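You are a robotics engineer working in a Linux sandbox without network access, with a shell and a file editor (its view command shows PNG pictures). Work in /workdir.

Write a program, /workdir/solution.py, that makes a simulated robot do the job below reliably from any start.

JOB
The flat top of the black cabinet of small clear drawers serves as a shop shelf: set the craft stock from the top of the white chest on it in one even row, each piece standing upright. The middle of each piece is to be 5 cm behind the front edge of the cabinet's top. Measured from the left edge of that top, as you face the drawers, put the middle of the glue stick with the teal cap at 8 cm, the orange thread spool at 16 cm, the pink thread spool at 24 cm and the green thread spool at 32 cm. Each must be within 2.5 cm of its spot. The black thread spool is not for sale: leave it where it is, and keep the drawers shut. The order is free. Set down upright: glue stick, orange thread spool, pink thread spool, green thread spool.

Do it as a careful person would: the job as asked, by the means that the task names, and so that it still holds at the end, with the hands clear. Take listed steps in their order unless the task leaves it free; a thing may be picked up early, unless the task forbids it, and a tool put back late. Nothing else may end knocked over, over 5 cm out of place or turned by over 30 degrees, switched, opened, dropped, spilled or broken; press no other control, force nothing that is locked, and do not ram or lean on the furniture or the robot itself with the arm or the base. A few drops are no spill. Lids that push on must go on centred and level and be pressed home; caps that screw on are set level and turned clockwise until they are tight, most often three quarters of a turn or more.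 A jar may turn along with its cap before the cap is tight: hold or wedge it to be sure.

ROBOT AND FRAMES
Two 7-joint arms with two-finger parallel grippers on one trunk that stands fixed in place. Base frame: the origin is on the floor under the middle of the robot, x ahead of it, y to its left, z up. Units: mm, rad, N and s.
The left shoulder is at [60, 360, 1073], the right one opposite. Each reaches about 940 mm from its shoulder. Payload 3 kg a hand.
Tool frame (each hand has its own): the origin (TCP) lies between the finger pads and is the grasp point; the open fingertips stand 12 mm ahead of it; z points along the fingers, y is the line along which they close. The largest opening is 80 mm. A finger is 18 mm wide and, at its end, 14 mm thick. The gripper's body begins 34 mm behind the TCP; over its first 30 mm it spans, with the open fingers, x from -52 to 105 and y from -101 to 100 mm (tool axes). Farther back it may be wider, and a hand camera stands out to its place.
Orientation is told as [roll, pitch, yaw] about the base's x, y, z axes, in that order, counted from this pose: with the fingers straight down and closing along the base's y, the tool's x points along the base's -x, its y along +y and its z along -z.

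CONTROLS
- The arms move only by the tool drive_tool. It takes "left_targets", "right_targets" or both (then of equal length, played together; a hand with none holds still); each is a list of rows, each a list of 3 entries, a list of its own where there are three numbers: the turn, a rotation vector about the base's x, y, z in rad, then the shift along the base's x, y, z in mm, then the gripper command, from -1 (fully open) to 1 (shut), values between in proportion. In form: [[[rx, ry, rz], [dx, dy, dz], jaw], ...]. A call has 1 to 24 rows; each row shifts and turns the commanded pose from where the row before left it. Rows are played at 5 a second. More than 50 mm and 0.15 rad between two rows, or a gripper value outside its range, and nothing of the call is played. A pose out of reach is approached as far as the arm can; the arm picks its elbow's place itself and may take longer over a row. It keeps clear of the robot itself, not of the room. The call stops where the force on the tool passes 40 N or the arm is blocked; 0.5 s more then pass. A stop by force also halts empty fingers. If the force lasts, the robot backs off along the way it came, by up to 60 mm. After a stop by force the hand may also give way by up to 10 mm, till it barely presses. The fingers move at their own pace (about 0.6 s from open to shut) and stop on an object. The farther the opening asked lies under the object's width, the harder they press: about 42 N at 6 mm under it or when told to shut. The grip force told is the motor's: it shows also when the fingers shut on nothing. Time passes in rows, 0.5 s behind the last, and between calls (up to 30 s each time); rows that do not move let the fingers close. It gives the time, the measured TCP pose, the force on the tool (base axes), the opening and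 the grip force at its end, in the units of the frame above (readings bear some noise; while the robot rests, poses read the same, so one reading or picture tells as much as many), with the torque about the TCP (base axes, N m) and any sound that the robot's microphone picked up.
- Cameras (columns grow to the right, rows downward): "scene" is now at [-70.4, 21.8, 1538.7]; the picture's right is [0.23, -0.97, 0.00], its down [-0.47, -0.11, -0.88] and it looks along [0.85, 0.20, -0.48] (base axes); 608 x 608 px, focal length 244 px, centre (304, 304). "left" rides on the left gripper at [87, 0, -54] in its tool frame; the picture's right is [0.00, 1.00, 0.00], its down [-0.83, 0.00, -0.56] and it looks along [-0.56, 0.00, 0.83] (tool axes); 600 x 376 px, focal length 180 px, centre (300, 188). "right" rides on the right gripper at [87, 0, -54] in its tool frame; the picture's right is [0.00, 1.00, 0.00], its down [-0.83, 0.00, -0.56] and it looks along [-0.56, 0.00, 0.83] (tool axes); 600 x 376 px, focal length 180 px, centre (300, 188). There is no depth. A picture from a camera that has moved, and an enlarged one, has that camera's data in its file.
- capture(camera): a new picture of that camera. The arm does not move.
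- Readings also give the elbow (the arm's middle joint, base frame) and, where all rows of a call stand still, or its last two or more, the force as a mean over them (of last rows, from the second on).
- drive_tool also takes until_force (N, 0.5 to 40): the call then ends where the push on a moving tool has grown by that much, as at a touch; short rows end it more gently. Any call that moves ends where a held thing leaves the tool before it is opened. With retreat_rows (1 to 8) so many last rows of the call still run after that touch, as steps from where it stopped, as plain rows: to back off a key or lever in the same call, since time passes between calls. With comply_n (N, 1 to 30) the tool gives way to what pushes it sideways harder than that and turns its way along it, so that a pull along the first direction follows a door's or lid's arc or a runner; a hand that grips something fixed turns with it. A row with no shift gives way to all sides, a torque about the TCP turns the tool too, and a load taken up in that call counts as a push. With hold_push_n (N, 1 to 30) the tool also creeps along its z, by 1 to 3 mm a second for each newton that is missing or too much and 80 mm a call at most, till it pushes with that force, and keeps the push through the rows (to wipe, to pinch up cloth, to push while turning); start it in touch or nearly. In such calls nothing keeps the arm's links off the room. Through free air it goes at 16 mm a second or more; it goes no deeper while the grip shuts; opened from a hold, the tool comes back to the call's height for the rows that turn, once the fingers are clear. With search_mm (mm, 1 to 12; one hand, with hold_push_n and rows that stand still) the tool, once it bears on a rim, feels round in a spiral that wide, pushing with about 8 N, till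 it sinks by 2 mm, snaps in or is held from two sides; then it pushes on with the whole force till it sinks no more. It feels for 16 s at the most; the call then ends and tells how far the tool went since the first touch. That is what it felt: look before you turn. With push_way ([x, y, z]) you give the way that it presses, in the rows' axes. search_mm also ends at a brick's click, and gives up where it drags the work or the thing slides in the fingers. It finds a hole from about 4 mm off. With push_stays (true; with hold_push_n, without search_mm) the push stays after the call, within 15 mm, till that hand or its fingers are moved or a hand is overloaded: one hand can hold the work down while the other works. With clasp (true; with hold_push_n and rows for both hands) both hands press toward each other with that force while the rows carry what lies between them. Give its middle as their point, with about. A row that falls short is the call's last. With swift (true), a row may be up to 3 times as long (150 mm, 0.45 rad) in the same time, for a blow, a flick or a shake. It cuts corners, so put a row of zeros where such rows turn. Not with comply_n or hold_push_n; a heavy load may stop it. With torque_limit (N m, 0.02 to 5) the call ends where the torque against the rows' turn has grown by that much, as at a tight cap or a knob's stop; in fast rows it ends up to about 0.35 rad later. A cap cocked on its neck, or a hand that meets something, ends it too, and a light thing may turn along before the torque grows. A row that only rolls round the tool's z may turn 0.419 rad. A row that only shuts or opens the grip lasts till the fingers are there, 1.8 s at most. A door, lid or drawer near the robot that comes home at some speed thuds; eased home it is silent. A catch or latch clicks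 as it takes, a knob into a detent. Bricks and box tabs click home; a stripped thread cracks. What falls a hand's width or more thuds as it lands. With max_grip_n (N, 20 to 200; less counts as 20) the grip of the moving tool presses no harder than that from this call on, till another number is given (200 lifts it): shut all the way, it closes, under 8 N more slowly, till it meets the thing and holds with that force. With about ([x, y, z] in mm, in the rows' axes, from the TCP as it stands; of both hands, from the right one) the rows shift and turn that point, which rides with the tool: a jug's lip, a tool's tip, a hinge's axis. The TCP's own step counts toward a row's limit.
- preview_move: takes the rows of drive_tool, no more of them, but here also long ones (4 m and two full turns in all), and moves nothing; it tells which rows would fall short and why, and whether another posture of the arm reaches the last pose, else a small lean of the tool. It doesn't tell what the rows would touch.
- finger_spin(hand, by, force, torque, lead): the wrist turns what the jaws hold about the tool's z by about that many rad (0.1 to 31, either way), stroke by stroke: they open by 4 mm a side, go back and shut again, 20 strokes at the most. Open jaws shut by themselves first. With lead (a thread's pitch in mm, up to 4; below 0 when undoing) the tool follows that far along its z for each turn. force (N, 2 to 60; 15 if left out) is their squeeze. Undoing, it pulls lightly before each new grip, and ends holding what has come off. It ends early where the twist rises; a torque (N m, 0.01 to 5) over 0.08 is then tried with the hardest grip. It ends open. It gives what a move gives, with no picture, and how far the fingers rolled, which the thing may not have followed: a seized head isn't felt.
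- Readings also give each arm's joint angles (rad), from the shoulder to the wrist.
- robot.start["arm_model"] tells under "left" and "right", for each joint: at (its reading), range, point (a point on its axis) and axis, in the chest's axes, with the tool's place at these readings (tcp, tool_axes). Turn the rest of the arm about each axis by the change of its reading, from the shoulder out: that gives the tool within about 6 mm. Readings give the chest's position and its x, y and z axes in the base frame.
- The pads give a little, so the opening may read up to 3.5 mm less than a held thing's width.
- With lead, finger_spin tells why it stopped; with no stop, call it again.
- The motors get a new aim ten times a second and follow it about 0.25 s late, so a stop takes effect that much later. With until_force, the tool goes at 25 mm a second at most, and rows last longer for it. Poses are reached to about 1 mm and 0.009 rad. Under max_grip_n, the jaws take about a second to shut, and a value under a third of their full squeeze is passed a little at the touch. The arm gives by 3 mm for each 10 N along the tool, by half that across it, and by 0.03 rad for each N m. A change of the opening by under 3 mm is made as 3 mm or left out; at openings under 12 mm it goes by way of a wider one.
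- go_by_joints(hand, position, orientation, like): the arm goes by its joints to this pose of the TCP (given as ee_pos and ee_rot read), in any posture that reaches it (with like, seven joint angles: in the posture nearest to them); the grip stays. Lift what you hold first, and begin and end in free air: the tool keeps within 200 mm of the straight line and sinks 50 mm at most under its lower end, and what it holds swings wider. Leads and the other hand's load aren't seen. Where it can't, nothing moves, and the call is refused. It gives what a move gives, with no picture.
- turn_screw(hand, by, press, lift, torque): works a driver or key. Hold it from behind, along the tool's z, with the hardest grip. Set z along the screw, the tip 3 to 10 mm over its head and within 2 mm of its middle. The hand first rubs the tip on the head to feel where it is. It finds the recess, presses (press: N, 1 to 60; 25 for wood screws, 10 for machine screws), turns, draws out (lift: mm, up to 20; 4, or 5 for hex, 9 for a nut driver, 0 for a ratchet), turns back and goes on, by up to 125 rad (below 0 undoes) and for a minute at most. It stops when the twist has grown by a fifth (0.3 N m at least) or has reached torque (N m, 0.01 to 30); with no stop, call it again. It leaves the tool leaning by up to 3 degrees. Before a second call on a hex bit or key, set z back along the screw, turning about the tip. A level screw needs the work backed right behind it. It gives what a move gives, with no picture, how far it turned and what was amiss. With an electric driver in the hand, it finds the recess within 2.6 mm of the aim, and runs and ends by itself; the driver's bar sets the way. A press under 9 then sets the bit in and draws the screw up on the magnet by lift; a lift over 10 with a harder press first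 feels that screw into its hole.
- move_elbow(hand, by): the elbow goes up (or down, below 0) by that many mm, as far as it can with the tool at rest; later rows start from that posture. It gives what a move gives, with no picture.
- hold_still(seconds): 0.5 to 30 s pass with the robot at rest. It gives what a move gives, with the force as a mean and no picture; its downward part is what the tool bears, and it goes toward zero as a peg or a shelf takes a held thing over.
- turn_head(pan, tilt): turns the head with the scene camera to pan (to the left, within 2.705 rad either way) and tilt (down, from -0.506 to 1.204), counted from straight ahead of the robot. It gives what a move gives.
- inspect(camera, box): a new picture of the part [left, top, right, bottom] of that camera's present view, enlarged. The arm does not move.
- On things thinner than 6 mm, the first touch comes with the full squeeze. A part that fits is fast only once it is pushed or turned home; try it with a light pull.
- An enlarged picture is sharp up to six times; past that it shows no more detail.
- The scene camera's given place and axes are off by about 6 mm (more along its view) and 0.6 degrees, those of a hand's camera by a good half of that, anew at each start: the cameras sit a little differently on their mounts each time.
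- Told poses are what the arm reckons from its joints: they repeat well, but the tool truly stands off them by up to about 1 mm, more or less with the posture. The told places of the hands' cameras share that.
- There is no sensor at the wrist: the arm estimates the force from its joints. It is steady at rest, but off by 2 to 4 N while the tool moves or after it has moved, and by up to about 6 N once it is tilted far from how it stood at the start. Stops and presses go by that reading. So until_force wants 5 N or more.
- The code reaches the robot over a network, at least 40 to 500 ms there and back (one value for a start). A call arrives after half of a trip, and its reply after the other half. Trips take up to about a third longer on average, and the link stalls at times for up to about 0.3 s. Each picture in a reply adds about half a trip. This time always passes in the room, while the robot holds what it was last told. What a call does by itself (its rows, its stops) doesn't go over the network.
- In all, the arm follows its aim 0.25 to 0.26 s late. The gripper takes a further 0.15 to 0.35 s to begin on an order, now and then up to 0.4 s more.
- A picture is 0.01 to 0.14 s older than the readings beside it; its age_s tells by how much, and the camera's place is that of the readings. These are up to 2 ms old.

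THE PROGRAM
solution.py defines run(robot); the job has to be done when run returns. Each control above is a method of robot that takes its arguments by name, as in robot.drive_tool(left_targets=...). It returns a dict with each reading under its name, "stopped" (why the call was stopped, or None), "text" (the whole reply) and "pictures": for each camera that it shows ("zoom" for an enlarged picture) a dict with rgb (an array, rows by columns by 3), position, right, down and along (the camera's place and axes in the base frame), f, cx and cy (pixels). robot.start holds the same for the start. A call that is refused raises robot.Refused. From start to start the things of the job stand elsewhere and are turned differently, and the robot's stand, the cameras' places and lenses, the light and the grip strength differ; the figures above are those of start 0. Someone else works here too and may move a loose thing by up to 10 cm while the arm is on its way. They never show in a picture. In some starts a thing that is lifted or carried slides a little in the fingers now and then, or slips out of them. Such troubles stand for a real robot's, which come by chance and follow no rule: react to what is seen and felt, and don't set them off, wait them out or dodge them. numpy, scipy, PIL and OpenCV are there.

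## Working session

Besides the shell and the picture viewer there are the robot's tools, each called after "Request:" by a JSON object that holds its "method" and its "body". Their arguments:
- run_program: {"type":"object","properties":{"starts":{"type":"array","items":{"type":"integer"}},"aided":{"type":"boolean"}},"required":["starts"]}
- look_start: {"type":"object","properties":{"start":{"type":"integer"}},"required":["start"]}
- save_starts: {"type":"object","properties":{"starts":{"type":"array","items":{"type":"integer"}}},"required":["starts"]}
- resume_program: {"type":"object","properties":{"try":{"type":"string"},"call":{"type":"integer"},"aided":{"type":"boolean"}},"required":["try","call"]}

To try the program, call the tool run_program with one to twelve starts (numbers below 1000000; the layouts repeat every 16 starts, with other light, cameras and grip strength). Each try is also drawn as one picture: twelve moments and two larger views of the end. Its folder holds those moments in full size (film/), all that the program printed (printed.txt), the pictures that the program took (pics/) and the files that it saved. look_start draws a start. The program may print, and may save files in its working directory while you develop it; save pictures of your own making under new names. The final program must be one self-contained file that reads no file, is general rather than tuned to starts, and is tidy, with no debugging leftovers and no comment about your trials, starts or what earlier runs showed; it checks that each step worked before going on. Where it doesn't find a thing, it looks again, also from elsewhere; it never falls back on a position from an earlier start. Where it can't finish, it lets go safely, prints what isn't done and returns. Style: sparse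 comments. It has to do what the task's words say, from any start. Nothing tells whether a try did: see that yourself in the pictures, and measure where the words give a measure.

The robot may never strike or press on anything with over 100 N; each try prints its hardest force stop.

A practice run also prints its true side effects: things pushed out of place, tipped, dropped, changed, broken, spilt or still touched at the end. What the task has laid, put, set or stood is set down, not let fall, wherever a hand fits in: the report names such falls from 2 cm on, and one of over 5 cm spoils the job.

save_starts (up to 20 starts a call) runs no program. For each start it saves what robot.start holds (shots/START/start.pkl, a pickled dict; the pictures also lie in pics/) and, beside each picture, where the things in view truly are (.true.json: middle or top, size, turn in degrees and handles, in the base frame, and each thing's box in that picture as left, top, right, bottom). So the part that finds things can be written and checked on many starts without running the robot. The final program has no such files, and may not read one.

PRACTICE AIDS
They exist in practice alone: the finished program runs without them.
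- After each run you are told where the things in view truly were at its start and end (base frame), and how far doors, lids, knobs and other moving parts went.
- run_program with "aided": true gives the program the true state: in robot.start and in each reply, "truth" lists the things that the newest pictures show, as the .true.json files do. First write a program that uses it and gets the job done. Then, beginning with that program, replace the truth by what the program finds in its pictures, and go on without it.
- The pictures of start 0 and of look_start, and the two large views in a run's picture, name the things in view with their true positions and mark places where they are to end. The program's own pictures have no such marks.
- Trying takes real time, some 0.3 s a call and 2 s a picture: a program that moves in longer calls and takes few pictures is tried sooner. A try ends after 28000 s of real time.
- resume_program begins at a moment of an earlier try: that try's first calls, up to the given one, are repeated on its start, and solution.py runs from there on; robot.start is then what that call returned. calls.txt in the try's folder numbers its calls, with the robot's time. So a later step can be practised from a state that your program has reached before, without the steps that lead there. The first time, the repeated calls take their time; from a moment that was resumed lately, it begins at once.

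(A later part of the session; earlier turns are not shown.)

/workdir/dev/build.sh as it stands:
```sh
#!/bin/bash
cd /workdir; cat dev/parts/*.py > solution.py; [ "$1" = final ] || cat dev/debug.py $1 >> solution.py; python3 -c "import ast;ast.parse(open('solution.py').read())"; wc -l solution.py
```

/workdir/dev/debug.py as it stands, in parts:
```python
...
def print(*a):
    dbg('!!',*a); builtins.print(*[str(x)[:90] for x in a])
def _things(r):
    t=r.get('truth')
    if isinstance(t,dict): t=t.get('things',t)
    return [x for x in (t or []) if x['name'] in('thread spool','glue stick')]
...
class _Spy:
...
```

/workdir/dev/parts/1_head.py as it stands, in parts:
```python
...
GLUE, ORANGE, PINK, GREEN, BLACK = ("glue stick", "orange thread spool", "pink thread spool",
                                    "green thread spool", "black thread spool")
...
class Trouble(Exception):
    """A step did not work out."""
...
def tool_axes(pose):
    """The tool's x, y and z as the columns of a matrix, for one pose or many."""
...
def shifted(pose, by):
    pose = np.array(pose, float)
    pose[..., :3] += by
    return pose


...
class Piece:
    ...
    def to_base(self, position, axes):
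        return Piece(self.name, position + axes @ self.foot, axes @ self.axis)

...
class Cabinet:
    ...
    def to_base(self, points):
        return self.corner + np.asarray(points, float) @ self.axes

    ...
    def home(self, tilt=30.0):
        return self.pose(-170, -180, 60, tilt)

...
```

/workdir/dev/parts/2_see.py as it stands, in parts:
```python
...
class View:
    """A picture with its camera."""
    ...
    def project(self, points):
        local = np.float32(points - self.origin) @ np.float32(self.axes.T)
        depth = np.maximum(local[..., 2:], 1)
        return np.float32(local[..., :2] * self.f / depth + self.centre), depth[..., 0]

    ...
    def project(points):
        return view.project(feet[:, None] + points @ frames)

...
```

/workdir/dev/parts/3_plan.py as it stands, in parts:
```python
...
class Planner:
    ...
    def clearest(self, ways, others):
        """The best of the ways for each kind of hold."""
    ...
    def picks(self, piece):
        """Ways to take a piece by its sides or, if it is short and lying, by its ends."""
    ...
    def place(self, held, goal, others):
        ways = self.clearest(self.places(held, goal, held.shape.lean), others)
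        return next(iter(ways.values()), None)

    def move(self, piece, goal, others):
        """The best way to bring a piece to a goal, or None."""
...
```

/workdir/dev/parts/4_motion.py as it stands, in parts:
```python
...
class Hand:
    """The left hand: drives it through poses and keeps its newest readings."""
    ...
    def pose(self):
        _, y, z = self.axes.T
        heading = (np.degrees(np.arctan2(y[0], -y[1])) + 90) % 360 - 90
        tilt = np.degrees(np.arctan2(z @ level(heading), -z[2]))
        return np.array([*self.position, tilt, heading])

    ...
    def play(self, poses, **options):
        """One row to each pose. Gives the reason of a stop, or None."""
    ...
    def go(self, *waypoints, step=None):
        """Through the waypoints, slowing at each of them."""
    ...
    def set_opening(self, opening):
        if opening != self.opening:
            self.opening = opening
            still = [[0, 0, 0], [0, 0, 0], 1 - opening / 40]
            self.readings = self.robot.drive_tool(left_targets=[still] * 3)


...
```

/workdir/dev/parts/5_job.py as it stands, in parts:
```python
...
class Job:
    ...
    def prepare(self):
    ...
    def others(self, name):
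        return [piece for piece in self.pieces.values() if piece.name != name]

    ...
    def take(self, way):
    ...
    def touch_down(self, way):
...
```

Request:
{"method": "resume_program", "body": {"try": "012_start18", "call": 90, "aided": true}}

```text
start 18: the program ran to its end; ended at 133 s after 11 calls; force stops 0; side effects: thread spool is still touched; picture: runs/013_start18/film.png
truly, at the start (base frame, mm): glue stick middle [601.0, 360.0, 861.0], turned -90.0 degrees; button cabinet top top [908.0, 200.0, 1120.0], turned -90.0 degrees; thread spool middle [574.0, 270.0, 841.0], turned -103.0 degrees; thread spool middle [681.0, 82.0, 841.0], turned 77.0 degrees; thread spool middle [644.0, 33.0, 841.0], turned 0.0 degrees; part-used ball of yarn middle [820.0, -10.0, 1561.0], turned 50.0 degrees; right window sash middle [142.0, 652.0, 1540.0], turned to 0.0 degrees (shut 0.0, open 80.0); part-used ball of yarn middle [880.0, -80.0, 1565.0], turned -20.0 degrees
truly, at the end (base frame, mm): glue stick middle [879.0, 320.0, 1161.0], turned -120.0 degrees; button cabinet top top [908.0, 200.0, 1120.0], turned -90.0 degrees; thread spool middle [878.0, 240.0, 1141.0], turned -126.0 degrees; thread spool middle [681.0, 82.0, 841.0], turned 77.0 degrees; thread spool middle [653.0, 134.0, 1077.0], turned -9.0 degrees; top third button cabinet drawer middle [903.0, 152.0, 1068.0], slid to 0.0 (shut 0.0, open 125.0); top right button cabinet drawer middle [903.0, 55.0, 1068.0], slid to 0.0 (shut 0.0, open 125.0); second third button cabinet drawer middle [903.0, 152.0, 995.0], slid to 0.0 (shut 0.0, open 125.0); top second button cabinet drawer middle [903.0, 249.0, 1068.0], slid to 0.0 (shut 0.0, open 125.0); second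 right button cabinet drawer middle [903.0, 55.0, 995.0], slid to 0.0 (shut 0.0, open 125.0); second second button cabinet drawer middle [903.0, 249.0, 995.0], slid to 0.0 (shut 0.0, open 125.0); thread spool middle [591.0, -20.0, 841.0], turned -90.0 degrees; third third button cabinet drawer middle [903.0, 152.0, 922.0], slid to 0.0 (shut 0.0, open 125.0); third right button cabinet drawer middle [903.0, 55.0, 922.0], slid to 0.0 (shut 0.0, open 125.0); glue stick cap middle [879.0, 320.0, 1200.0], turned -120.0 degrees; third second button cabinet drawer middle [903.0, 249.0, 922.0], slid to 0.0 (shut 0.0, open 125.0)
truly, parts that move: right window sash turns from 0 (shut) to 80 (open) degrees: 0 at the start, 0 to 0 on the way, 0 at the end; top stash chest drawer slides from 0 (shut) to 333 (open) mm: 0 at the start, 0 to 0 on the way, 0 at the end; bottom right button cabinet drawer slides from 0 (shut) to 125 (open) mm: 0 at the start, 0 to 0 on the way, 0 at the end; third right button cabinet drawer slides from 0 (shut) to 125 (open) mm: 0 at the start, 0 to 0 on the way, 0 at the end; bottom third button cabinet drawer slides from 0 (shut) to 125 (open) mm: 0 at the start, 0 to 0 on the way, 0 at the end; third third button cabinet drawer slides from 0 (shut) to 125 (open) mm: 0 at the start, 0 to 0 on the way, 0 at the end; second right button cabinet drawer slides from 0 (shut) to 125 (open) mm: 0 at the start, 0 to 0 on the way, 0 at the end; second third button cabinet drawer slides from 0 (shut) to 125 (open) mm: 0 at the start, 0 to 0 on the way, 0 at the end
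131.1 16.2 29.1  angles: [0.234, -0.567, -0.089, 1.892, -0.049, 1.815, 0.145]
right_elbow: [-36.1, -390.0, 1383.9]
left joints allow a turn about the tool's z of: [1.571, -4.189]
chest position: [-0.1, -0.1, 1073.0]
chest axes: [[1.0, 0.0, 0.0], [0.0, 1.0, 0.0001], [0.0, -0.0001, 1.0]]
head pan, tilt: [0.267, 0.45]
None [652.0, 134.0, 1077.0] 0 [-3.3  0.6  3.7]
None [653.0, 134.0, 1077.0] 0 [-2.5  0.7  4.2]
None [653.0, 134.0, 1077.0] 0 [-2.5  0.7  4.2]
None [653.0, 134.0, 1077.0] 0 [-2.5  0.7  4.2]
None [653.0, 134.0, 1077.0] 0 [-2.5  0.7  4.2]
None [653.0, 134.0, 1077.0] 0 [-2.5  0.7  4.2]
None [653.0, 134.0, 1077.0] 0 [-2.5  0.7  4.2]
None [653.0, 134.0, 1077.0] 0 [-2.5  0.7  4.2]
None [653.0, 134.0, 1077.0] 0 [-2.5  0.7  4.2]
None [653.0, 134.0, 1077.0] 0 [-2.5  0.7  4.2]
```

```bash
cd /workdir && cat > dev/x_slip2.py <<'EOF'

def run(robot):
    h=Hand(robot); h.opening=0
    for k in range(8):
        r=robot.capture(camera='left')
        T=_things(r)
        t=min(T,key=lambda t:np.linalg.norm(t['centre']-h.position))
        builtins.print(t['centre'],t['tilt'],(t['centre']-h.position)@h.axes)
EOF
dev/build.sh dev/x_slip2.py
```

```text
1281 solution.py
```

Request:
{"method": "resume_program", "body": {"try": "012_start18", "call": 91, "aided": true}}

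```text
start 18: the program ran to its end; ended at 132 s after 8 calls; force stops 0; side effects: thread spool is still touched; picture: runs/014_start18/film.png
truly, at the start (base frame, mm): glue stick middle [601.0, 360.0, 861.0], turned -90.0 degrees; button cabinet top top [908.0, 200.0, 1120.0], turned -90.0 degrees; thread spool middle [574.0, 270.0, 841.0], turned -103.0 degrees; thread spool middle [681.0, 82.0, 841.0], turned 77.0 degrees; thread spool middle [644.0, 33.0, 841.0], turned 0.0 degrees; part-used ball of yarn middle [820.0, -10.0, 1561.0], turned 50.0 degrees; right window sash middle [142.0, 652.0, 1540.0], turned to 0.0 degrees (shut 0.0, open 80.0); part-used ball of yarn middle [880.0, -80.0, 1565.0], turned -20.0 degrees
truly, at the end (base frame, mm): glue stick middle [879.0, 320.0, 1161.0], turned -120.0 degrees; button cabinet top top [908.0, 200.0, 1120.0], turned -90.0 degrees; thread spool middle [878.0, 240.0, 1141.0], turned -126.0 degrees; thread spool middle [681.0, 82.0, 841.0], turned 77.0 degrees; thread spool middle [652.0, 134.0, 1077.0], turned -9.0 degrees; top third button cabinet drawer middle [903.0, 152.0, 1068.0], slid to 0.0 (shut 0.0, open 125.0); top right button cabinet drawer middle [903.0, 55.0, 1068.0], slid to 0.0 (shut 0.0, open 125.0); second third button cabinet drawer middle [903.0, 152.0, 995.0], slid to 0.0 (shut 0.0, open 125.0); top second button cabinet drawer middle [903.0, 249.0, 1068.0], slid to 0.0 (shut 0.0, open 125.0); second right button cabinet drawer middle [903.0, 55.0, 995.0], slid to 0.0 (shut 0.0, open 125.0); second second button cabinet drawer middle [903.0, 249.0, 995.0], slid to 0.0 (shut 0.0, open 125.0); thread spool middle [591.0, -20.0, 841.0], turned -90.0 degrees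; third third button cabinet drawer middle [903.0, 152.0, 922.0], slid to 0.0 (shut 0.0, open 125.0); third right button cabinet drawer middle [903.0, 55.0, 922.0], slid to 0.0 (shut 0.0, open 125.0); glue stick cap middle [879.0, 320.0, 1200.0], turned -120.0 degrees; third second button cabinet drawer middle [903.0, 249.0, 922.0], slid to 0.0 (shut 0.0, open 125.0)
truly, parts that move: right window sash turns from 0 (shut) to 80 (open) degrees: 0 at the start, 0 to 0 on the way, 0 at the end; top third button cabinet drawer slides from 0 (shut) to 125 (open) mm: 0 at the start, 0 to 0 on the way, 0 at the end; top right button cabinet drawer slides from 0 (shut) to 125 (open) mm: 0 at the start, 0 to 0 on the way, 0 at the end; second third button cabinet drawer slides from 0 (shut) to 125 (open) mm: 0 at the start, 0 to 0 on the way, 0 at the end; second right button cabinet drawer slides from 0 (shut) to 125 (open) mm: 0 at the start, 0 to 0 on the way, 0 at the end; top second button cabinet drawer slides from 0 (shut) to 125 (open) mm: 0 at the start, 0 to 0 on the way, 0 at the end; second second button cabinet drawer slides from 0 (shut) to 125 (open) mm: 0 at the start, 0 to 0 on the way, 0 at the end; third third button cabinet drawer slides from 0 (shut) to 125 (open) mm: 0 at the start, 0 to 0 on the way, 0 at the end
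[653.0, 134.0, 1077.0] 0 [-2.   0.8  4.1]
[653.0, 134.0, 1077.0] 0 [-2.   0.8  4.1]
[653.0, 134.0, 1077.0] 0 [-2.   0.8  4.1]
[652.0, 134.0, 1077.0] 0 [-2.8  0.7  3.5]
[652.0, 134.0, 1077.0] 0 [-2.8  0.7  3.5]
[652.0, 134.0, 1077.0] 0 [-2.8  0.7  3.5]
[652.0, 134.0, 1077.0] 0 [-2.8  0.7  3.5]
[652.0, 134.0, 1077.0] 0 [-2.8  0.7  3.5]
```

```bash
cd /workdir && cat > dev/x_slip2.py <<'EOF'

def run(robot):
    h=Hand(robot); h.opening=0
    builtins.print(h.width,h.readings['left_gripper_force'])
    def show():
        r=robot.capture(camera='left')
        T=_things(r)
        t=min(T,key=lambda t:np.linalg.norm(t['centre']-h.position))
        builtins.print(h.readings['clock'],h.width,h.readings['left_gripper_force'],t['tilt'],(t['centre']-h.position)@h.axes)
    show()
    for k in range(3):
        h.readings=robot.hold_still(seconds=0.5); show()
    for k in range(4):
        s=h.play(np.array([h.pose+[1,8,9,0,-1]])); show()
        if s: break
EOF
dev/build.sh dev/x_slip2.py
```

```text
1288 solution.py
```

Request:
{"method": "resume_program", "body": {"try": "012_start18", "call": 91, "aided": true}}

```text
start 18: the program ran to its end; ended at 139 s after 15 calls; force stops 0; side effects: thread spool is still touched; picture: runs/015_start18/film.png
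truly, at the start (base frame, mm): glue stick middle [601.0, 360.0, 861.0], turned -90.0 degrees; button cabinet top top [908.0, 200.0, 1120.0], turned -90.0 degrees; thread spool middle [574.0, 270.0, 841.0], turned -103.0 degrees; thread spool middle [681.0, 82.0, 841.0], turned 77.0 degrees; thread spool middle [644.0, 33.0, 841.0], turned 0.0 degrees; part-used ball of yarn middle [820.0, -10.0, 1561.0], turned 50.0 degrees; right window sash middle [142.0, 652.0, 1540.0], turned to 0.0 degrees (shut 0.0, open 80.0); part-used ball of yarn middle [880.0, -80.0, 1565.0], turned -20.0 degrees
truly, at the end (base frame, mm): glue stick middle [879.0, 320.0, 1161.0], turned -120.0 degrees; button cabinet top top [908.0, 200.0, 1120.0], turned -90.0 degrees; thread spool middle [878.0, 240.0, 1141.0], turned -126.0 degrees; thread spool middle [681.0, 82.0, 841.0], turned 77.0 degrees; thread spool middle [656.0, 166.0, 1113.0], turned -12.0 degrees; top third button cabinet drawer middle [903.0, 152.0, 1068.0], slid to 0.0 (shut 0.0, open 125.0); top second button cabinet drawer middle [903.0, 249.0, 1068.0], slid to 0.0 (shut 0.0, open 125.0); top right button cabinet drawer middle [903.0, 55.0, 1068.0], slid to 0.0 (shut 0.0, open 125.0); second third button cabinet drawer middle [903.0, 152.0, 995.0], slid to 0.0 (shut 0.0, open 125.0); glue stick cap middle [879.0, 320.0, 1200.0], turned -120.0 degrees; second second button cabinet drawer middle [903.0, 249.0, 995.0], slid to 0.0 (shut 0.0, open 125.0); second right button cabinet drawer middle [903.0, 55.0, 995.0], slid to 0.0 (shut 0.0, open 125.0); top left button cabinet drawer middle [903.0, 346.0, 1068.0], slid to 0.0 (shut 0.0, open 125.0); third third button cabinet drawer middle [903.0, 152.0, 922.0],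 slid to 0.0 (shut 0.0, open 125.0); third second button cabinet drawer middle [903.0, 249.0, 922.0], slid to 0.0 (shut 0.0, open 125.0); second left button cabinet drawer middle [903.0, 346.0, 995.0], slid to 0.0 (shut 0.0, open 125.0)
truly, parts that move: right window sash turns from 0 (shut) to 80 (open) degrees: 0 at the start, 0 to 0 on the way, 0 at the end; top third button cabinet drawer slides from 0 (shut) to 125 (open) mm: 0 at the start, 0 to 0 on the way, 0 at the end; top right button cabinet drawer slides from 0 (shut) to 125 (open) mm: 0 at the start, 0 to 0 on the way, 0 at the end; second third button cabinet drawer slides from 0 (shut) to 125 (open) mm: 0 at the start, 0 to 0 on the way, 0 at the end; second right button cabinet drawer slides from 0 (shut) to 125 (open) mm: 0 at the start, 0 to 0 on the way, 0 at the end; top second button cabinet drawer slides from 0 (shut) to 125 (open) mm: 0 at the start, 0 to 0 on the way, 0 at the end; second second button cabinet drawer slides from 0 (shut) to 125 (open) mm: 0 at the start, 0 to 0 on the way, 0 at the end; third third button cabinet drawer slides from 0 (shut) to 125 (open) mm: 0 at the start, 0 to 0 on the way, 0 at the end
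16.2 28.8
131.1 16.2 28.8 0 [-2.   0.8  4.1]
132.4 16.2 29.6 0 [-2.6  0.4  3.4]
133.6 16.2 28.8 0 [-2.6  0.5  3.4]
134.8 16.2 28.8 0 [-2.6  0.4  3.4]
135.8 16.2 29.0 0 [-1.9 -0.   4.1]
136.7 16.2 29.5 0 [-2.1  0.6  3.6]
137.6 16.2 28.9 0 [-3.   0.3  4. ]
138.6 16.2 29.0 0 [-2.3  0.4  3.8]
```

```bash
cd /workdir && ls runs; ls runs/015_start18/pics | head; cat dev/mont.py; grep -h "look" runs/01[01]_start*/dbg.txt | grep "held" | grep " glu " | awk '{print $(NF-5),$(NF-4),$(NF-3),$(NF-2),$(NF-1),$NF}' | tr '\n' ';'
```

```text
002_start0
003_start0
004_start0
005_start0
006_start1
006_start10
006_start13
006_start15
006_start2
006_start3
006_start4
006_start5
006_start6
006_start8
007_start4
008_start6
009_start1
010_start1
011_start16
011_start18
011_start19
011_start20
011_start21
011_start22
011_start23
011_start24
012_start18
013_start18
014_start18
015_start18
115_left.json
115_left.png
117_left.json
117_left.png
119_left.json
119_left.png
121_left.json
121_left.png
123_left.json
123_left.png
import sys
from PIL import Image, ImageDraw
def mont(files,out,cols=3,scale=1.0,label=True):
    ims=[Image.open(f).convert('RGB') for f in files]
    ims=[i.resize((int(i.width*scale),int(i.height*scale)),Image.LANCZOS) for i in ims]
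    w=max(i.width for i in ims); rows=[ims[k:k+cols] for k in range(0,len(ims),cols)]
    H=sum(max(i.height for i in r) for r in rows)
    im=Image.new('RGB',(w*min(cols,len(ims)),H)); y=0;n=0
    d=ImageDraw.Draw(im)
    for r in rows:
        for k,i in enumerate(r):
            im.paste(i,(k*w,y))
            if label: d.text((k*w+3,y+3),'/'.join(files[n].split('/')[-3::2]),fill=(255,255,0))
            n+=1
        y+=max(i.height for i in r)
    im.save(out)
if __name__=='__main__':
    mont(sys.argv[3:],'dev/m.png',int(sys.argv[1]),float(sys.argv[2]))
tilt 0 intool [-9.7 0.5 9.4];tilt 0 intool [-9.9 0.9 9.6];tilt 0 intool [-9.3 -0.1 8.2];tilt 0 intool [-13.3 0.3 11.5];tilt 0 intool [-13.5 0.7 11.8];tilt 1 intool [-13.4 0.5 11.1];tilt 0 intool [-9.7 0.5 7.6];tilt 0 intool [-9.8 -0. 7.8];0 intool [-9.5 -0.3 7. ];tilt 0 intool [-9.1 0.1 7.5];0 intool [-9.7 -0.1 8. ];tilt 0 intool [-8.9 0.3 7.4];tilt 0 intool [-10.9 0.6 9.2];tilt 0 intool [-10.8 0.6 8.6];tilt 0 intool [-10.3 0.6 8.7];tilt 0 intool [-9.7 0.6 6.7];tilt 0 intool [-9.7 0.3 7.6];tilt 0 intool [-9.1 0.6 6.9];tilt 5 intool [-9.7 0.6 7.4];tilt 5 intool [-10.1 1. 7.3];tilt 5 intool [-9.8 -0. 7.4];tilt 5 intool [-9.5 0.5 7.6];tilt 0 intool [-9. 0.6 7.8];tilt 0 intool [-9.2 0.6 8.8];tilt 0 intool [-8.4 0.6 8.3];tilt 0 intool [-10.1 -0.4 8.4];tilt 0 intool [-9.5 -1. 8.6];tilt 0 intool [-8.9 0.1 8.7];
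```

View /workdir/runs/011_start18/film.png

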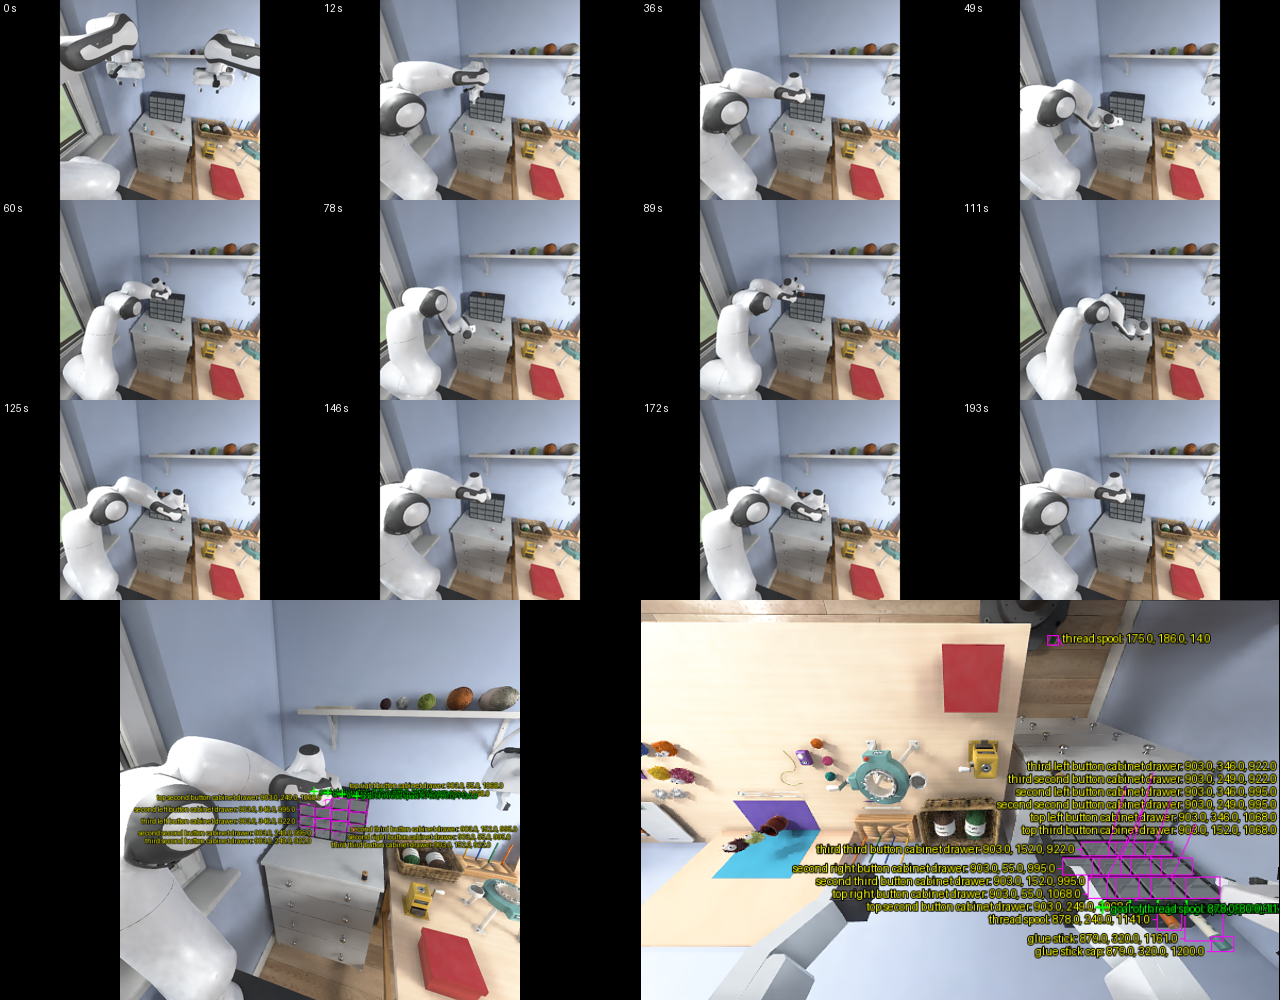

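```bash
cd /workdir && cat > dev/x_slip2.py <<'EOF'

def run(robot):
    h=Hand(robot); h.opening=0
    robot.inspect(camera='left',box=[230,150,370,290])
    builtins.print([ (t['name'],t) for t in _things(robot.capture(camera='left'))][:1])
    # right hand looks from the side
    p=h.position
    r=robot.start
    for k in range(1):
        res=robot.go_by_joints(hand='right',position=(p+[10,-190,-20]).tolist(),orientation=[1.5708,0,0])
        builtins.print(res['right_ee_pos'],res['right_ee_rot'])
    pic=robot.capture(camera='right')['pictures']['right']
    v=View(pic); u=v.project(p[None])[0][0]
    robot.inspect(camera='right',box=[int(u[0]-40),int(u[1]-40),int(u[0]+40),int(u[1]+40)])
EOF
dev/build.sh dev/x_slip2.py
```

```text
1287 solution.py
```

Request:
{"method": "resume_program", "body": {"try": "012_start18", "call": 91, "aided": true}}

```text
start 18: the program ran to its end; ended at 134 s after 5 calls; force stops 0; side effects: thread spool is still touched; picture: runs/016_start18/film.png
truly, at the start (base frame, mm): glue stick middle [601.0, 360.0, 861.0], turned -90.0 degrees; button cabinet top top [908.0, 200.0, 1120.0], turned -90.0 degrees; thread spool middle [574.0, 270.0, 841.0], turned -103.0 degrees; thread spool middle [681.0, 82.0, 841.0], turned 77.0 degrees; thread spool middle [644.0, 33.0, 841.0], turned 0.0 degrees; part-used ball of yarn middle [820.0, -10.0, 1561.0], turned 50.0 degrees; right window sash middle [142.0, 652.0, 1540.0], turned to 0.0 degrees (shut 0.0, open 80.0); part-used ball of yarn middle [880.0, -80.0, 1565.0], turned -20.0 degrees
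truly, at the end (base frame, mm): glue stick middle [879.0, 320.0, 1161.0], turned -120.0 degrees; thread spool middle [878.0, 240.0, 1141.0], turned -126.0 degrees; thread spool middle [681.0, 82.0, 841.0], turned 77.0 degrees; thread spool middle [653.0, 134.0, 1077.0], turned -9.0 degrees; thread spool middle [591.0, -20.0, 841.0], turned -90.0 degrees; top third button cabinet drawer middle [903.0, 152.0, 1068.0], slid to 0.0 (shut 0.0, open 125.0); top right button cabinet drawer middle [903.0, 55.0, 1068.0], slid to 0.0 (shut 0.0, open 125.0); second third button cabinet drawer middle [903.0, 152.0, 995.0], slid to 0.0 (shut 0.0, open 125.0); second right button cabinet drawer middle [903.0, 55.0, 995.0], slid to 0.0 (shut 0.0, open 125.0); top second button cabinet drawer middle [903.0, 249.0, 1068.0], slid to 0.0 (shut 0.0, open 125.0); button middle [874.0, 152.0, 906.0], turned -90.0 degrees; second second button cabinet drawer middle [903.0, 249.0, 995.0], slid to 0.0 (shut 0.0, open 125.0); third third button cabinet drawer middle [903.0, 152.0, 922.0], slid to 0.0 (shut 0.0, open 125.0); third right button cabinet drawer middle [903.0, 55.0, 922.0], slid to 0.0 (shut 0.0, open 125.0); glue stick cap middle [879.0, 320.0, 1200.0], turned -120.0 degrees; third second button cabinet drawer middle [903.0, 249.0, 922.0], slid to 0.0 (shut 0.0, open 125.0)
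truly, parts that move: right window sash turns from 0 (shut) to 80 (open) degrees: 0 at the start, 0 to 0 on the way, 0 at the end; top third button cabinet drawer slides from 0 (shut) to 125 (open) mm: 0 at the start, 0 to 0 on the way, 0 at the end; top right button cabinet drawer slides from 0 (shut) to 125 (open) mm: 0 at the start, 0 to 0 on the way, 0 at the end; second third button cabinet drawer slides from 0 (shut) to 125 (open) mm: 0 at the start, 0 to 0 on the way, 0 at the end; second right button cabinet drawer slides from 0 (shut) to 125 (open) mm: 0 at the start, 0 to 0 on the way, 0 at the end; top second button cabinet drawer slides from 0 (shut) to 125 (open) mm: 0 at the start, 0 to 0 on the way, 0 at the end; second second button cabinet drawer slides from 0 (shut) to 125 (open) mm: 0 at the start, 0 to 0 on the way, 0 at the end; third third button cabinet drawer slides from 0 (shut) to 125 (open) mm: 0 at the start, 0 to 0 on the way, 0 at the end
[('glue stick', {'name': 'glue stick', 'centre': [879.0, 320.0, 1161.0], 'size': [25.0, 25.0, 83.0], 'yaw': -120.0, 'tilt': 0, 'foot_top_z': [1120.0, 1203.0]})]
[662.0, -55.2, 1062.0] [1.573, 0.002, -0.002]
```

```bash
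cd /workdir && ls runs/016_start18/pics; python3 dev/mont.py 2 1 runs/016_start18/pics/*zoom*.png
```

```text
115_zoom.json
115_zoom.png
116_left.json
116_left.png
118_right.json
118_right.png
119_zoom.json
119_zoom.png
```

View /workdir/dev/m.png

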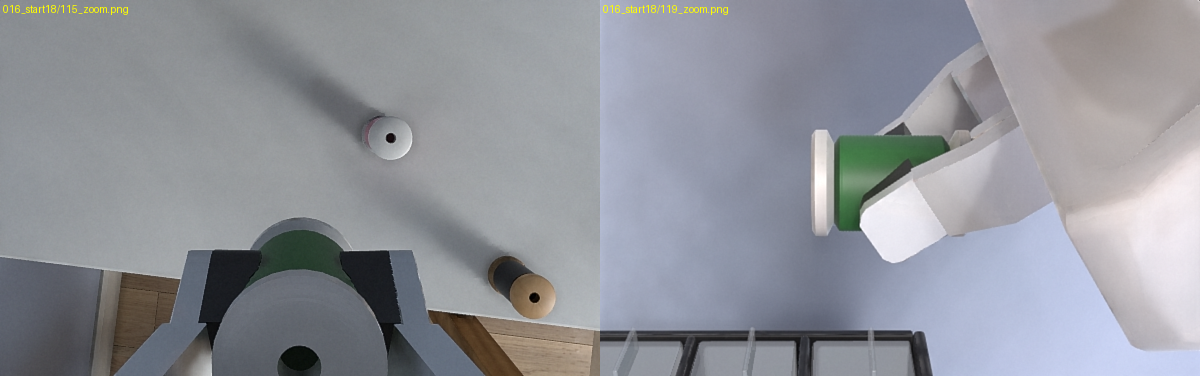

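```bash
cd /workdir && cat > dev/x_stat.py <<'EOF'

HEIGHT=150; TOTAL=2400
def run(robot):
    robot=_Spy(robot)
    job=Job(robot); job.prepare(); h=job.hand; cab=job.cabinet
    for name in (ORANGE,GLUE,PINK,GREEN):
        try:
            job.planner.home_joints=h.joints
            m=job.planner.move(job.pieces[name],job.goals[name],job.others(name))
            if not m: continue
            job.take(m.pick)
            t=m.pick.pose[3]; d=120; last=None; out=f'{name[:4]} tilt {t}:'
            ends=[cab.pose(-140,-120,HEIGHT-300,t,10),cab.pose(-140,-270,HEIGHT-300,t,-10)]
            k=0
            while d<TOTAL:
                d+=np.linalg.norm(ends[k%2][:3]-h.position)
                h.go(ends[k%2]); k+=1
                T=_things(robot.capture(camera='left')); x=min(T,key=lambda t:np.linalg.norm(t['centre']-h.position))
                now=np.append((x['centre']-h.position)@h.axes,x['tilt'])
                if last is None or np.abs(now-last).max()>1.8 or h.readings['left_gripper_force']<15: out+=f' d{d:.0f} {now} F{h.readings["left_gripper_force"]};'; last=now
            p=job.planner.place(job.held,Piece(name,m.pick.held.to_base(m.pick.pose[:3],tool_axes(m.pick.pose)).foot),job.others(name))
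            builtins.print(out,'kept')
            h.go(m.pick.far,m.pick.loaded); job.touch_down(m.pick); h.set_opening(52); job.held=None; h.go(m.pick.empty,m.pick.far,cab.home())
        except Trouble as e:
            builtins.print(out if 'out' in dir() else '', f'LOST d{d:.0f}' if 'left the' in str(e) else str(e)[:50])
            job.held=None; h.set_opening(52); h.go(shifted(h.pose,[0,0,60]),cab.home())
EOF
dev/build.sh dev/x_stat.py
```

```text
1299 solution.py
```

Request:
{"method": "run_program", "body": {"starts": [16,18,22,24], "aided": true}}

```text
start 16: the program ran to its end; ended at 277 s after 182 calls; force stops 0; side effects: glue tipped; picture: runs/017_start16/film.png
truly, at the start (base frame, mm): glue stick middle [621.0, 410.0, 861.0], turned -90.0 degrees; button cabinet top top [908.0, 250.0, 1120.0], turned -90.0 degrees; thread spool middle [591.0, 336.0, 841.0], turned -106.0 degrees; thread spool middle [573.0, 175.0, 841.0], turned 176.0 degrees; thread spool middle [734.0, 119.0, 841.0], turned -27.0 degrees; knitting pattern book middle [875.0, 250.0, 1543.0], turned -90.0 degrees; pattern book front half middle [875.0, 250.0, 1549.0], turned to -0.0 degrees (shut 0.0, open 180.0)
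truly, at the end (base frame, mm): glue stick middle [699.0, 251.0, 833.0], turned 110.0 degrees; button cabinet top top [908.0, 250.0, 1120.0], turned -90.0 degrees; thread spool middle [754.0, 356.0, 841.0], turned -65.0 degrees; thread spool middle [573.0, 174.0, 841.0], turned 171.0 degrees; thread spool middle [737.0, 119.0, 841.0], turned -21.0 degrees; top second button cabinet drawer middle [903.0, 299.0, 1068.0], slid to 0.0 (shut 0.0, open 125.0); top third button cabinet drawer middle [903.0, 202.0, 1068.0], slid to 0.0 (shut 0.0, open 125.0); top left button cabinet drawer middle [903.0, 396.0, 1068.0], slid to 0.0 (shut 0.0, open 125.0); second second button cabinet drawer middle [903.0, 299.0, 995.0], slid to 0.0 (shut 0.0, open 125.0); second third button cabinet drawer middle [903.0, 202.0, 995.0], slid to 0.0 (shut 0.0, open 125.0); top right button cabinet drawer middle [903.0, 105.0, 1068.0], slid to 0.0 (shut 0.0, open 125.0); second left button cabinet drawer middle [903.0, 396.0, 995.0], slid to 0.0 (shut 0.0, open 125.0); second right button cabinet drawer middle [903.0, 105.0, 995.0], slid to 0.0 (shut 0.0, open 125.0); button middle [874.0, 299.0, 906.0], turned -90.0 degrees; button middle [874.0, 202.0, 906.0], turned -90.0 degrees; glue stick cap middle [735.0, 264.0, 833.0], turned 110.0 degrees
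truly, parts that move: pattern book front half turns from 0 (shut) to 180 (open) degrees: -0 at the start, -0 to -0 on the way, -0 at the end; top second button cabinet drawer slides from 0 (shut) to 125 (open) mm: 0 at the start, 0 to 0 on the way, 0 at the end; top third button cabinet drawer slides from 0 (shut) to 125 (open) mm: 0 at the start, 0 to 0 on the way, 0 at the end; top left button cabinet drawer slides from 0 (shut) to 125 (open) mm: 0 at the start, 0 to 0 on the way, 0 at the end; top right button cabinet drawer slides from 0 (shut) to 125 (open) mm: 0 at the start, 0 to 0 on the way, 0 at the end; second second button cabinet drawer slides from 0 (shut) to 125 (open) mm: 0 at the start, 0 to 0 on the way, 0 at the end; second third button cabinet drawer slides from 0 (shut) to 125 (open) mm: 0 at the start, 0 to 0 on the way, 0 at the end; second left button cabinet drawer slides from 0 (shut) to 125 (open) mm: 0 at the start, 0 to 0 on the way, 0 at the end
oran tilt 45.0: d220 [-0.2  0.3  2.6  1. ] F25.8; d1571 [-2.4  0.8  3.9  5. ] F26.2; d1871 [-4.1  0.2  4.4 11. ] F26.5; LOST d2322
glue tilt 60.0: d229 [-14.2   0.5   9.7   0. ] F26.2; d2031 [-14.5   0.4   9.9   4. ] F26.0; LOST d2180
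pink tilt 45.0: d314 [0.9 0.5 2.9 1. ] F25.9; d1967 [-1.3  0.6  4.4  0. ] F26.0; kept
gree tilt 45.0: d336 [-2.1 -0.4  4.7  7. ] F25.9; kept

start 18: the program ran to its end; ended at 261 s after 169 calls; force stops 0; side effects: glue tipped; thread spool tipped; thread spool tipped; picture: runs/017_start18/film.png
truly, at the start (base frame, mm): glue stick middle [601.0, 360.0, 861.0], turned -90.0 degrees; button cabinet top top [908.0, 200.0, 1120.0], turned -90.0 degrees; thread spool middle [574.0, 270.0, 841.0], turned -103.0 degrees; thread spool middle [681.0, 82.0, 841.0], turned 77.0 degrees; thread spool middle [644.0, 33.0, 841.0], turned 0.0 degrees; part-used ball of yarn middle [820.0, -10.0, 1561.0], turned 50.0 degrees; right window sash middle [142.0, 652.0, 1540.0], turned to 0.0 degrees (shut 0.0, open 80.0); part-used ball of yarn middle [880.0, -80.0, 1565.0], turned -20.0 degrees
truly, at the end (base frame, mm): glue stick middle [741.0, 318.0, 833.0], turned 106.0 degrees; button cabinet top top [908.0, 200.0, 1120.0], turned -90.0 degrees; thread spool middle [575.0, 271.0, 841.0], turned -103.0 degrees; thread spool middle [647.0, 383.0, 834.0], turned -83.0 degrees; thread spool middle [610.0, 155.0, 834.0], turned 12.0 degrees; top second button cabinet drawer middle [903.0, 249.0, 1068.0], slid to 0.0 (shut 0.0, open 125.0); top third button cabinet drawer middle [903.0, 152.0, 1068.0], slid to 0.0 (shut 0.0, open 125.0); top left button cabinet drawer middle [903.0, 346.0, 1068.0], slid to 0.0 (shut 0.0, open 125.0); second second button cabinet drawer middle [903.0, 249.0, 995.0], slid to 0.0 (shut 0.0, open 125.0); second third button cabinet drawer middle [903.0, 152.0, 995.0], slid to 0.0 (shut 0.0, open 125.0); top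 right button cabinet drawer middle [903.0, 55.0, 1068.0], slid to 0.0 (shut 0.0, open 125.0); second left button cabinet drawer middle [903.0, 346.0, 995.0], slid to 0.0 (shut 0.0, open 125.0); second right button cabinet drawer middle [903.0, 55.0, 995.0], slid to 0.0 (shut 0.0, open 125.0); button middle [874.0, 249.0, 906.0], turned -90.0 degrees; button middle [874.0, 152.0, 906.0], turned -90.0 degrees; third second button cabinet drawer middle [903.0, 249.0, 922.0], slid to 0.0 (shut 0.0, open 125.0)
truly, parts that move: right window sash turns from 0 (shut) to 80 (open) degrees: 0 at the start, 0 to 0 on the way, 0 at the end; pattern book front half turns from 0 (shut) to 180 (open) degrees: -0 at the start, -0 to -0 on the way, -0 at the end; top second button cabinet drawer slides from 0 (shut) to 125 (open) mm: 0 at the start, 0 to 0 on the way, 0 at the end; top third button cabinet drawer slides from 0 (shut) to 125 (open) mm: 0 at the start, 0 to 0 on the way, 0 at the end; top left button cabinet drawer slides from 0 (shut) to 125 (open) mm: 0 at the start, 0 to 0 on the way, 0 at the end; second second button cabinet drawer slides from 0 (shut) to 125 (open) mm: 0 at the start, 0 to 0 on the way, 0 at the end; top right button cabinet drawer slides from 0 (shut) to 125 (open) mm: 0 at the start, 0 to 0 on the way, 0 at the end; second third button cabinet drawer slides from 0 (shut) to 125 (open) mm: 0 at the start, 0 to 0 on the way, 0 at the end
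oran tilt 45.0: d237 [-0.9  0.8  3.5  0. ] F29.1; kept
glue tilt 60.0: d240 [-10.3   0.7   9.7   0. ] F29.1; LOST d2341
pink tilt 25.0: d322 [-0.5  0.5  4.2  0. ] F28.6; LOST d1822
gree tilt 35.0: d375 [-1.6 -0.1  4.   0. ] F28.6; d1575 [-15.8   0.5   6.2  14. ] F28.6; LOST d2028

start 22: the program ran to its end; ended at 355 s after 198 calls; force stops 0; side effects: none; picture: runs/017_start22/film.png
truly, at the start (base frame, mm): glue stick middle [672.0, 360.0, 861.0], turned -90.0 degrees; button cabinet top top [958.0, 200.0, 1120.0], turned -90.0 degrees; thread spool middle [775.0, 246.0, 841.0], turned -152.0 degrees; thread spool middle [711.0, 164.0, 841.0], turned 103.0 degrees; thread spool middle [781.0, 84.0, 841.0], turned 128.0 degrees
truly, at the end (base frame, mm): glue stick middle [671.0, 360.0, 861.0], turned -89.0 degrees; button cabinet top top [958.0, 200.0, 1120.0], turned -90.0 degrees; thread spool middle [776.0, 246.0, 841.0], turned -152.0 degrees; thread spool middle [712.0, 164.0, 841.0], turned 103.0 degrees; thread spool middle [779.0, 84.0, 841.0], turned 128.0 degrees; top second button cabinet drawer middle [953.0, 248.0, 1068.0], slid to 0.0 (shut 0.0, open 125.0); top third button cabinet drawer middle [953.0, 151.0, 1068.0], slid to 0.0 (shut 0.0, open 125.0); top left button cabinet drawer middle [953.0, 345.0, 1068.0], slid to 0.0 (shut 0.0, open 125.0); second second button cabinet drawer middle [953.0, 248.0, 995.0], slid to 0.0 (shut 0.0, open 125.0); glue stick cap middle [671.0, 360.0, 900.0], turned -89.0 degrees; second third button cabinet drawer middle [953.0, 151.0, 995.0], slid to 0.0 (shut 0.0, open 125.0); top right button cabinet drawer middle [953.0, 54.0, 1068.0], slid to 0.0 (shut 0.0,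 open 125.0); second left button cabinet drawer middle [953.0, 345.0, 995.0], slid to 0.0 (shut 0.0, open 125.0); second right button cabinet drawer middle [953.0, 54.0, 995.0], slid to 0.0 (shut 0.0, open 125.0); button middle [925.0, 248.0, 906.0], turned -90.0 degrees; button middle [925.0, 151.0, 906.0], turned -90.0 degrees
truly, parts that move: pattern book front half turns from 0 (shut) to 180 (open) degrees: -0 at the start, -0 to -0 on the way, -0 at the end; top second button cabinet drawer slides from 0 (shut) to 125 (open) mm: 0 at the start, 0 to 0 on the way, 0 at the end; top third button cabinet drawer slides from 0 (shut) to 125 (open) mm: 0 at the start, 0 to 0 on the way, 0 at the end; top left button cabinet drawer slides from 0 (shut) to 125 (open) mm: 0 at the start, 0 to 0 on the way, 0 at the end; top right button cabinet drawer slides from 0 (shut) to 125 (open) mm: 0 at the start, 0 to 0 on the way, 0 at the end; second second button cabinet drawer slides from 0 (shut) to 125 (open) mm: 0 at the start, 0 to 0 on the way, 0 at the end; second third button cabinet drawer slides from 0 (shut) to 125 (open) mm: 0 at the start, 0 to 0 on the way, 0 at the end; second left button cabinet drawer slides from 0 (shut) to 125 (open) mm: 0 at the start, 0 to 0 on the way, 0 at the end
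oran tilt 40.0: d169 [0.1 0.1 2.1 0. ] F32.4; kept
glue tilt 60.0: d230 [-8.7 -0.3  6.9  0. ] F31.8; kept
pink tilt 45.0: d238 [ 0.5 -0.7  1.8  1. ] F32.1; d988 [0.2 1.1 1.6 0. ] F32.5; kept
gree tilt 50.0: d319 [-1.2 -0.2  1.3  0. ] F32.1; kept

start 24: the program ran to its end; ended at 251 s after 161 calls; force stops 0; side effects: none; picture: runs/017_start24/film.png
truly, at the start (base frame, mm): glue stick middle [722.0, 410.0, 861.0], turned -90.0 degrees; button cabinet top top [958.0, 250.0, 1120.0], turned -90.0 degrees; thread spool middle [736.0, 346.0, 841.0], turned 165.0 degrees; thread spool middle [627.0, 166.0, 841.0], turned -138.0 degrees; thread spool middle [833.0, 88.0, 841.0], turned -40.0 degrees
truly, at the end (base frame, mm): glue stick middle [722.0, 409.0, 861.0], turned -90.0 degrees; button cabinet top top [958.0, 250.0, 1120.0], turned -90.0 degrees; thread spool middle [737.0, 345.0, 841.0], turned 165.0 degrees; thread spool middle [631.0, 166.0, 841.0], turned -139.0 degrees; thread spool middle [833.0, 88.0, 841.0], turned -40.0 degrees; top second button cabinet drawer middle [953.0, 299.0, 1068.0], slid to 0.0 (shut 0.0, open 125.0); top third button cabinet drawer middle [953.0, 202.0, 1068.0], slid to 0.0 (shut 0.0, open 125.0); top left button cabinet drawer middle [953.0, 396.0, 1068.0], slid to 0.0 (shut 0.0, open 125.0); second second button cabinet drawer middle [953.0, 299.0, 995.0], slid to 0.0 (shut 0.0, open 125.0); glue stick cap middle [722.0, 409.0, 900.0], turned -90.0 degrees; second third button cabinet drawer middle [953.0, 202.0, 995.0], slid to 0.0 (shut 0.0, open 125.0); top right button cabinet drawer middle [953.0, 105.0, 1068.0], slid to 0.0 (shut 0.0, open 125.0); second left button cabinet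 drawer middle [953.0, 396.0, 995.0], slid to 0.0 (shut 0.0, open 125.0); second right button cabinet drawer middle [953.0, 105.0, 995.0], slid to 0.0 (shut 0.0, open 125.0); third second button cabinet drawer middle [953.0, 299.0, 922.0], slid to 0.0 (shut 0.0, open 125.0); third third button cabinet drawer middle [953.0, 202.0, 922.0], slid to 0.0 (shut 0.0, open 125.0)
truly, parts that move: pattern book front half turns from 0 (shut) to 180 (open) degrees: -0 at the start, -0 to -0 on the way, -0 at the end; top third button cabinet drawer slides from 0 (shut) to 125 (open) mm: 0 at the start, 0 to 0 on the way, 0 at the end; top second button cabinet drawer slides from 0 (shut) to 125 (open) mm: 0 at the start, 0 to 0 on the way, 0 at the end; top left button cabinet drawer slides from 0 (shut) to 125 (open) mm: 0 at the start, 0 to 0 on the way, 0 at the end; top right button cabinet drawer slides from 0 (shut) to 125 (open) mm: 0 at the start, 0 to 0 on the way, 0 at the end; second second button cabinet drawer slides from 0 (shut) to 125 (open) mm: 0 at the start, 0 to 0 on the way, 0 at the end; second third button cabinet drawer slides from 0 (shut) to 125 (open) mm: 0 at the start, 0 to 0 on the way, 0 at the end; second left button cabinet drawer slides from 0 (shut) to 125 (open) mm: 0 at the start, 0 to 0 on the way, 0 at the end
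oran tilt 45.0: d138 [-1.6 -0.3  4.4  1. ] F34.2; kept
glue tilt 60.0: d208 [-9.2 -0.1  8.3  0. ] F33.7; kept
pink tilt 45.0: d317 [-1.9 -0.6  4.2  0. ] F33.6; kept
pink tilt 45.0: d317 [-1.9 -0.6  4.2  0. ] F33.6; the hand stopped on its way: stopped in row 7 (lef
```

```bash
cd /workdir && for s in 20 22 23 24; do grep -B4 "slid" runs/011_start$s/dbg.txt | grep look | sed 's/.*held/held/' | cut -c1-120; echo; done; cat > dev/x_stat.py <<'EOF'

HEIGHT=190; TOTAL=4500
def run(robot):
    robot=_Spy(robot)
    job=Job(robot); job.prepare(); h=job.hand; cab=job.cabinet; P=job.planner
    def rows(turn,shift,n):
        h.readings=robot.drive_tool(left_targets=[[(np.array(turn)/n).tolist(),(np.array(shift)/n).tolist(),1-h.opening/40]]*n)
        if h.readings['stopped']: raise Trouble(h.readings['stopped'])
    for name,mode in ((ORANGE,'flat'),(GLUE,'roll'),(PINK,'roll'),(GREEN,'flat')):
        rolled=False; out=''; d=0
        try:
            P.home_joints=h.joints; piece=job.pieces[name]
            want=0 if mode=='flat' else 45
            ways=P.clearest([w for w in P.picks(piece) if abs(w.pose[3]-want)<1 and abs(w.pose[4])<50],job.others(name))
            if not ways: builtins.print(name,'no way'); continue
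            pick=next(iter(ways.values()))
            h.go(pick.home); job.take(pick)
            d=120; last=None; out=f'{name[:4]} {mode} w{h.width}:'
            mid=cab.pose(-150,-130,HEIGHT-300,want,0); h.go(mid)
            if mode=='roll': rows([np.radians(-85),0,0],[0,0,0],16); rolled=True
            k=0
            while d<TOTAL:
                d+=150
                rows([0,0,0],[0,150*(1 if k%2 else -1),0],10); k+=1
                T=_things(robot.capture(camera='left')); x=min(T,key=lambda t:np.linalg.norm(t['centre']-h.position))
                now=np.append((x['centre']-h.position)@h.axes,x['tilt'])
                if last is None or np.abs(now-last).max()>1.8 or h.readings['left_gripper_force']<15: out+=f' d{d:.0f} {now} w{h.width} F{h.readings["left_gripper_force"]};'; last=now
            builtins.print(out,'kept')
            if rolled: rows([np.radians(85),0,0],[0,0,0],16); rolled=False
            h.go(pick.far,pick.loaded); job.touch_down(pick); h.set_opening(52); job.held=None; h.go(pick.empty,pick.far,cab.home())
        except Trouble as e:
            builtins.print(out, f'LOST d{d:.0f}' if 'left the' in str(e) else str(e)[:80])
            job.held=None; h.set_opening(52)
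            if rolled: rows([np.radians(85),0,0],[0,0,0],16)
            h.go(shifted(h.pose,[0,0,60]),cab.home())
EOF
dev/build.sh dev/x_stat.py
```

```text
held dmid [-1.2  0.2 -0.8] ang 3 true [769.0, 209.0, 1186.0] tilt 0 intool [-0.5  0.3  4.9]
held dmid [-1.1  0.1 -1.6] ang 8 true [880.0, 210.0, 1163.0] tilt 0 intool [-0.6 -0.5  4.1]
held dmid [-1.1  0.1 -2. ] ang 9 true [880.0, 209.0, 1142.0] tilt 1 intool [0.  0.1 3.8]

  look#20 t125 [775. 246. 904.  45.  15.] w51.9 ora [776.2 246.5 839.2] [  0.   0. 100.] true [775.0, 246.0, 841.0] tilt
  look#21 t129 [774. 247. 843.  45.  15.] w51.9 ora [774.9 245.9 839.2] [  0.   0. 100.] true [775.0, 246.0, 841.0] tilt
held dmid [ 1.5 -0.3 -2.3] ang 6 true [821.0, 239.0, 1186.0] tilt 1 intool [-0.1 -0.1  3.7]
held dmid [-0.4 -0.1 -3.4] ang 12 true [931.0, 241.0, 1164.0] tilt 0 intool [0.1 0.1 3.2]

  look#19 t105 [578. 229. 905.  45.  15.] w51.8 ora [578.3 229.5 839.9] [  0.   0. 100.] true [578.0, 230.0, 841.0] tilt
  look#20 t108 [576. 229. 844.  45.  15.] w51.8 ora [578.1 230.3 839.9] [  0.   0. 100.] true [578.0, 230.0, 841.0] tilt
held dmid [ 1.   0.3 -2.3] ang 6 true [770.0, 239.0, 1187.0] tilt 0 intool [-0.1 -0.9  3.4]
held dmid [-1.5  0.2 -3.9] ang 13 true [879.0, 241.0, 1164.0] tilt 0 intool [ 0.3 -0.3  3.6]

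held dmid [-1.4  0.1 -0.4] ang 4 true [818.0, 208.0, 1186.0] tilt 0 intool [-0.7 -0.4  4.2]
held dmid [-2.1  0.1 -0.6] ang 6 true [928.0, 208.0, 1165.0] tilt 0 intool [-0.7  0.1  4.7]
held dmid [-2.8 -0.  -1.4] ang 10 true [927.0, 208.0, 1142.0] tilt 0 intool [-1.1  0.   3.9]
  look#26 t136 [734. 346. 905.  45.  45.] w51.6 ora [735.9 345.7 840.7] [  0.   0. 100.] true [736.0, 346.0, 841.0] tilt
  look#27 t139 [734. 344. 845.  45.  45.] w51.6 ora [736.7 345.5 840.7] [  0.   0. 100.] true [736.0, 346.0, 841.0] tilt
held dmid [-0.3  0.4 -1.1] ang 7 true [819.0, 288.0, 1187.0] tilt 0 intool [-0.2  0.1  4.2]
held dmid [-1.7  0.6 -3.3] ang 14 true [928.0, 289.0, 1165.0] tilt 0 intool [-0.3 -0.4  4.2]

1308 solution.py
```

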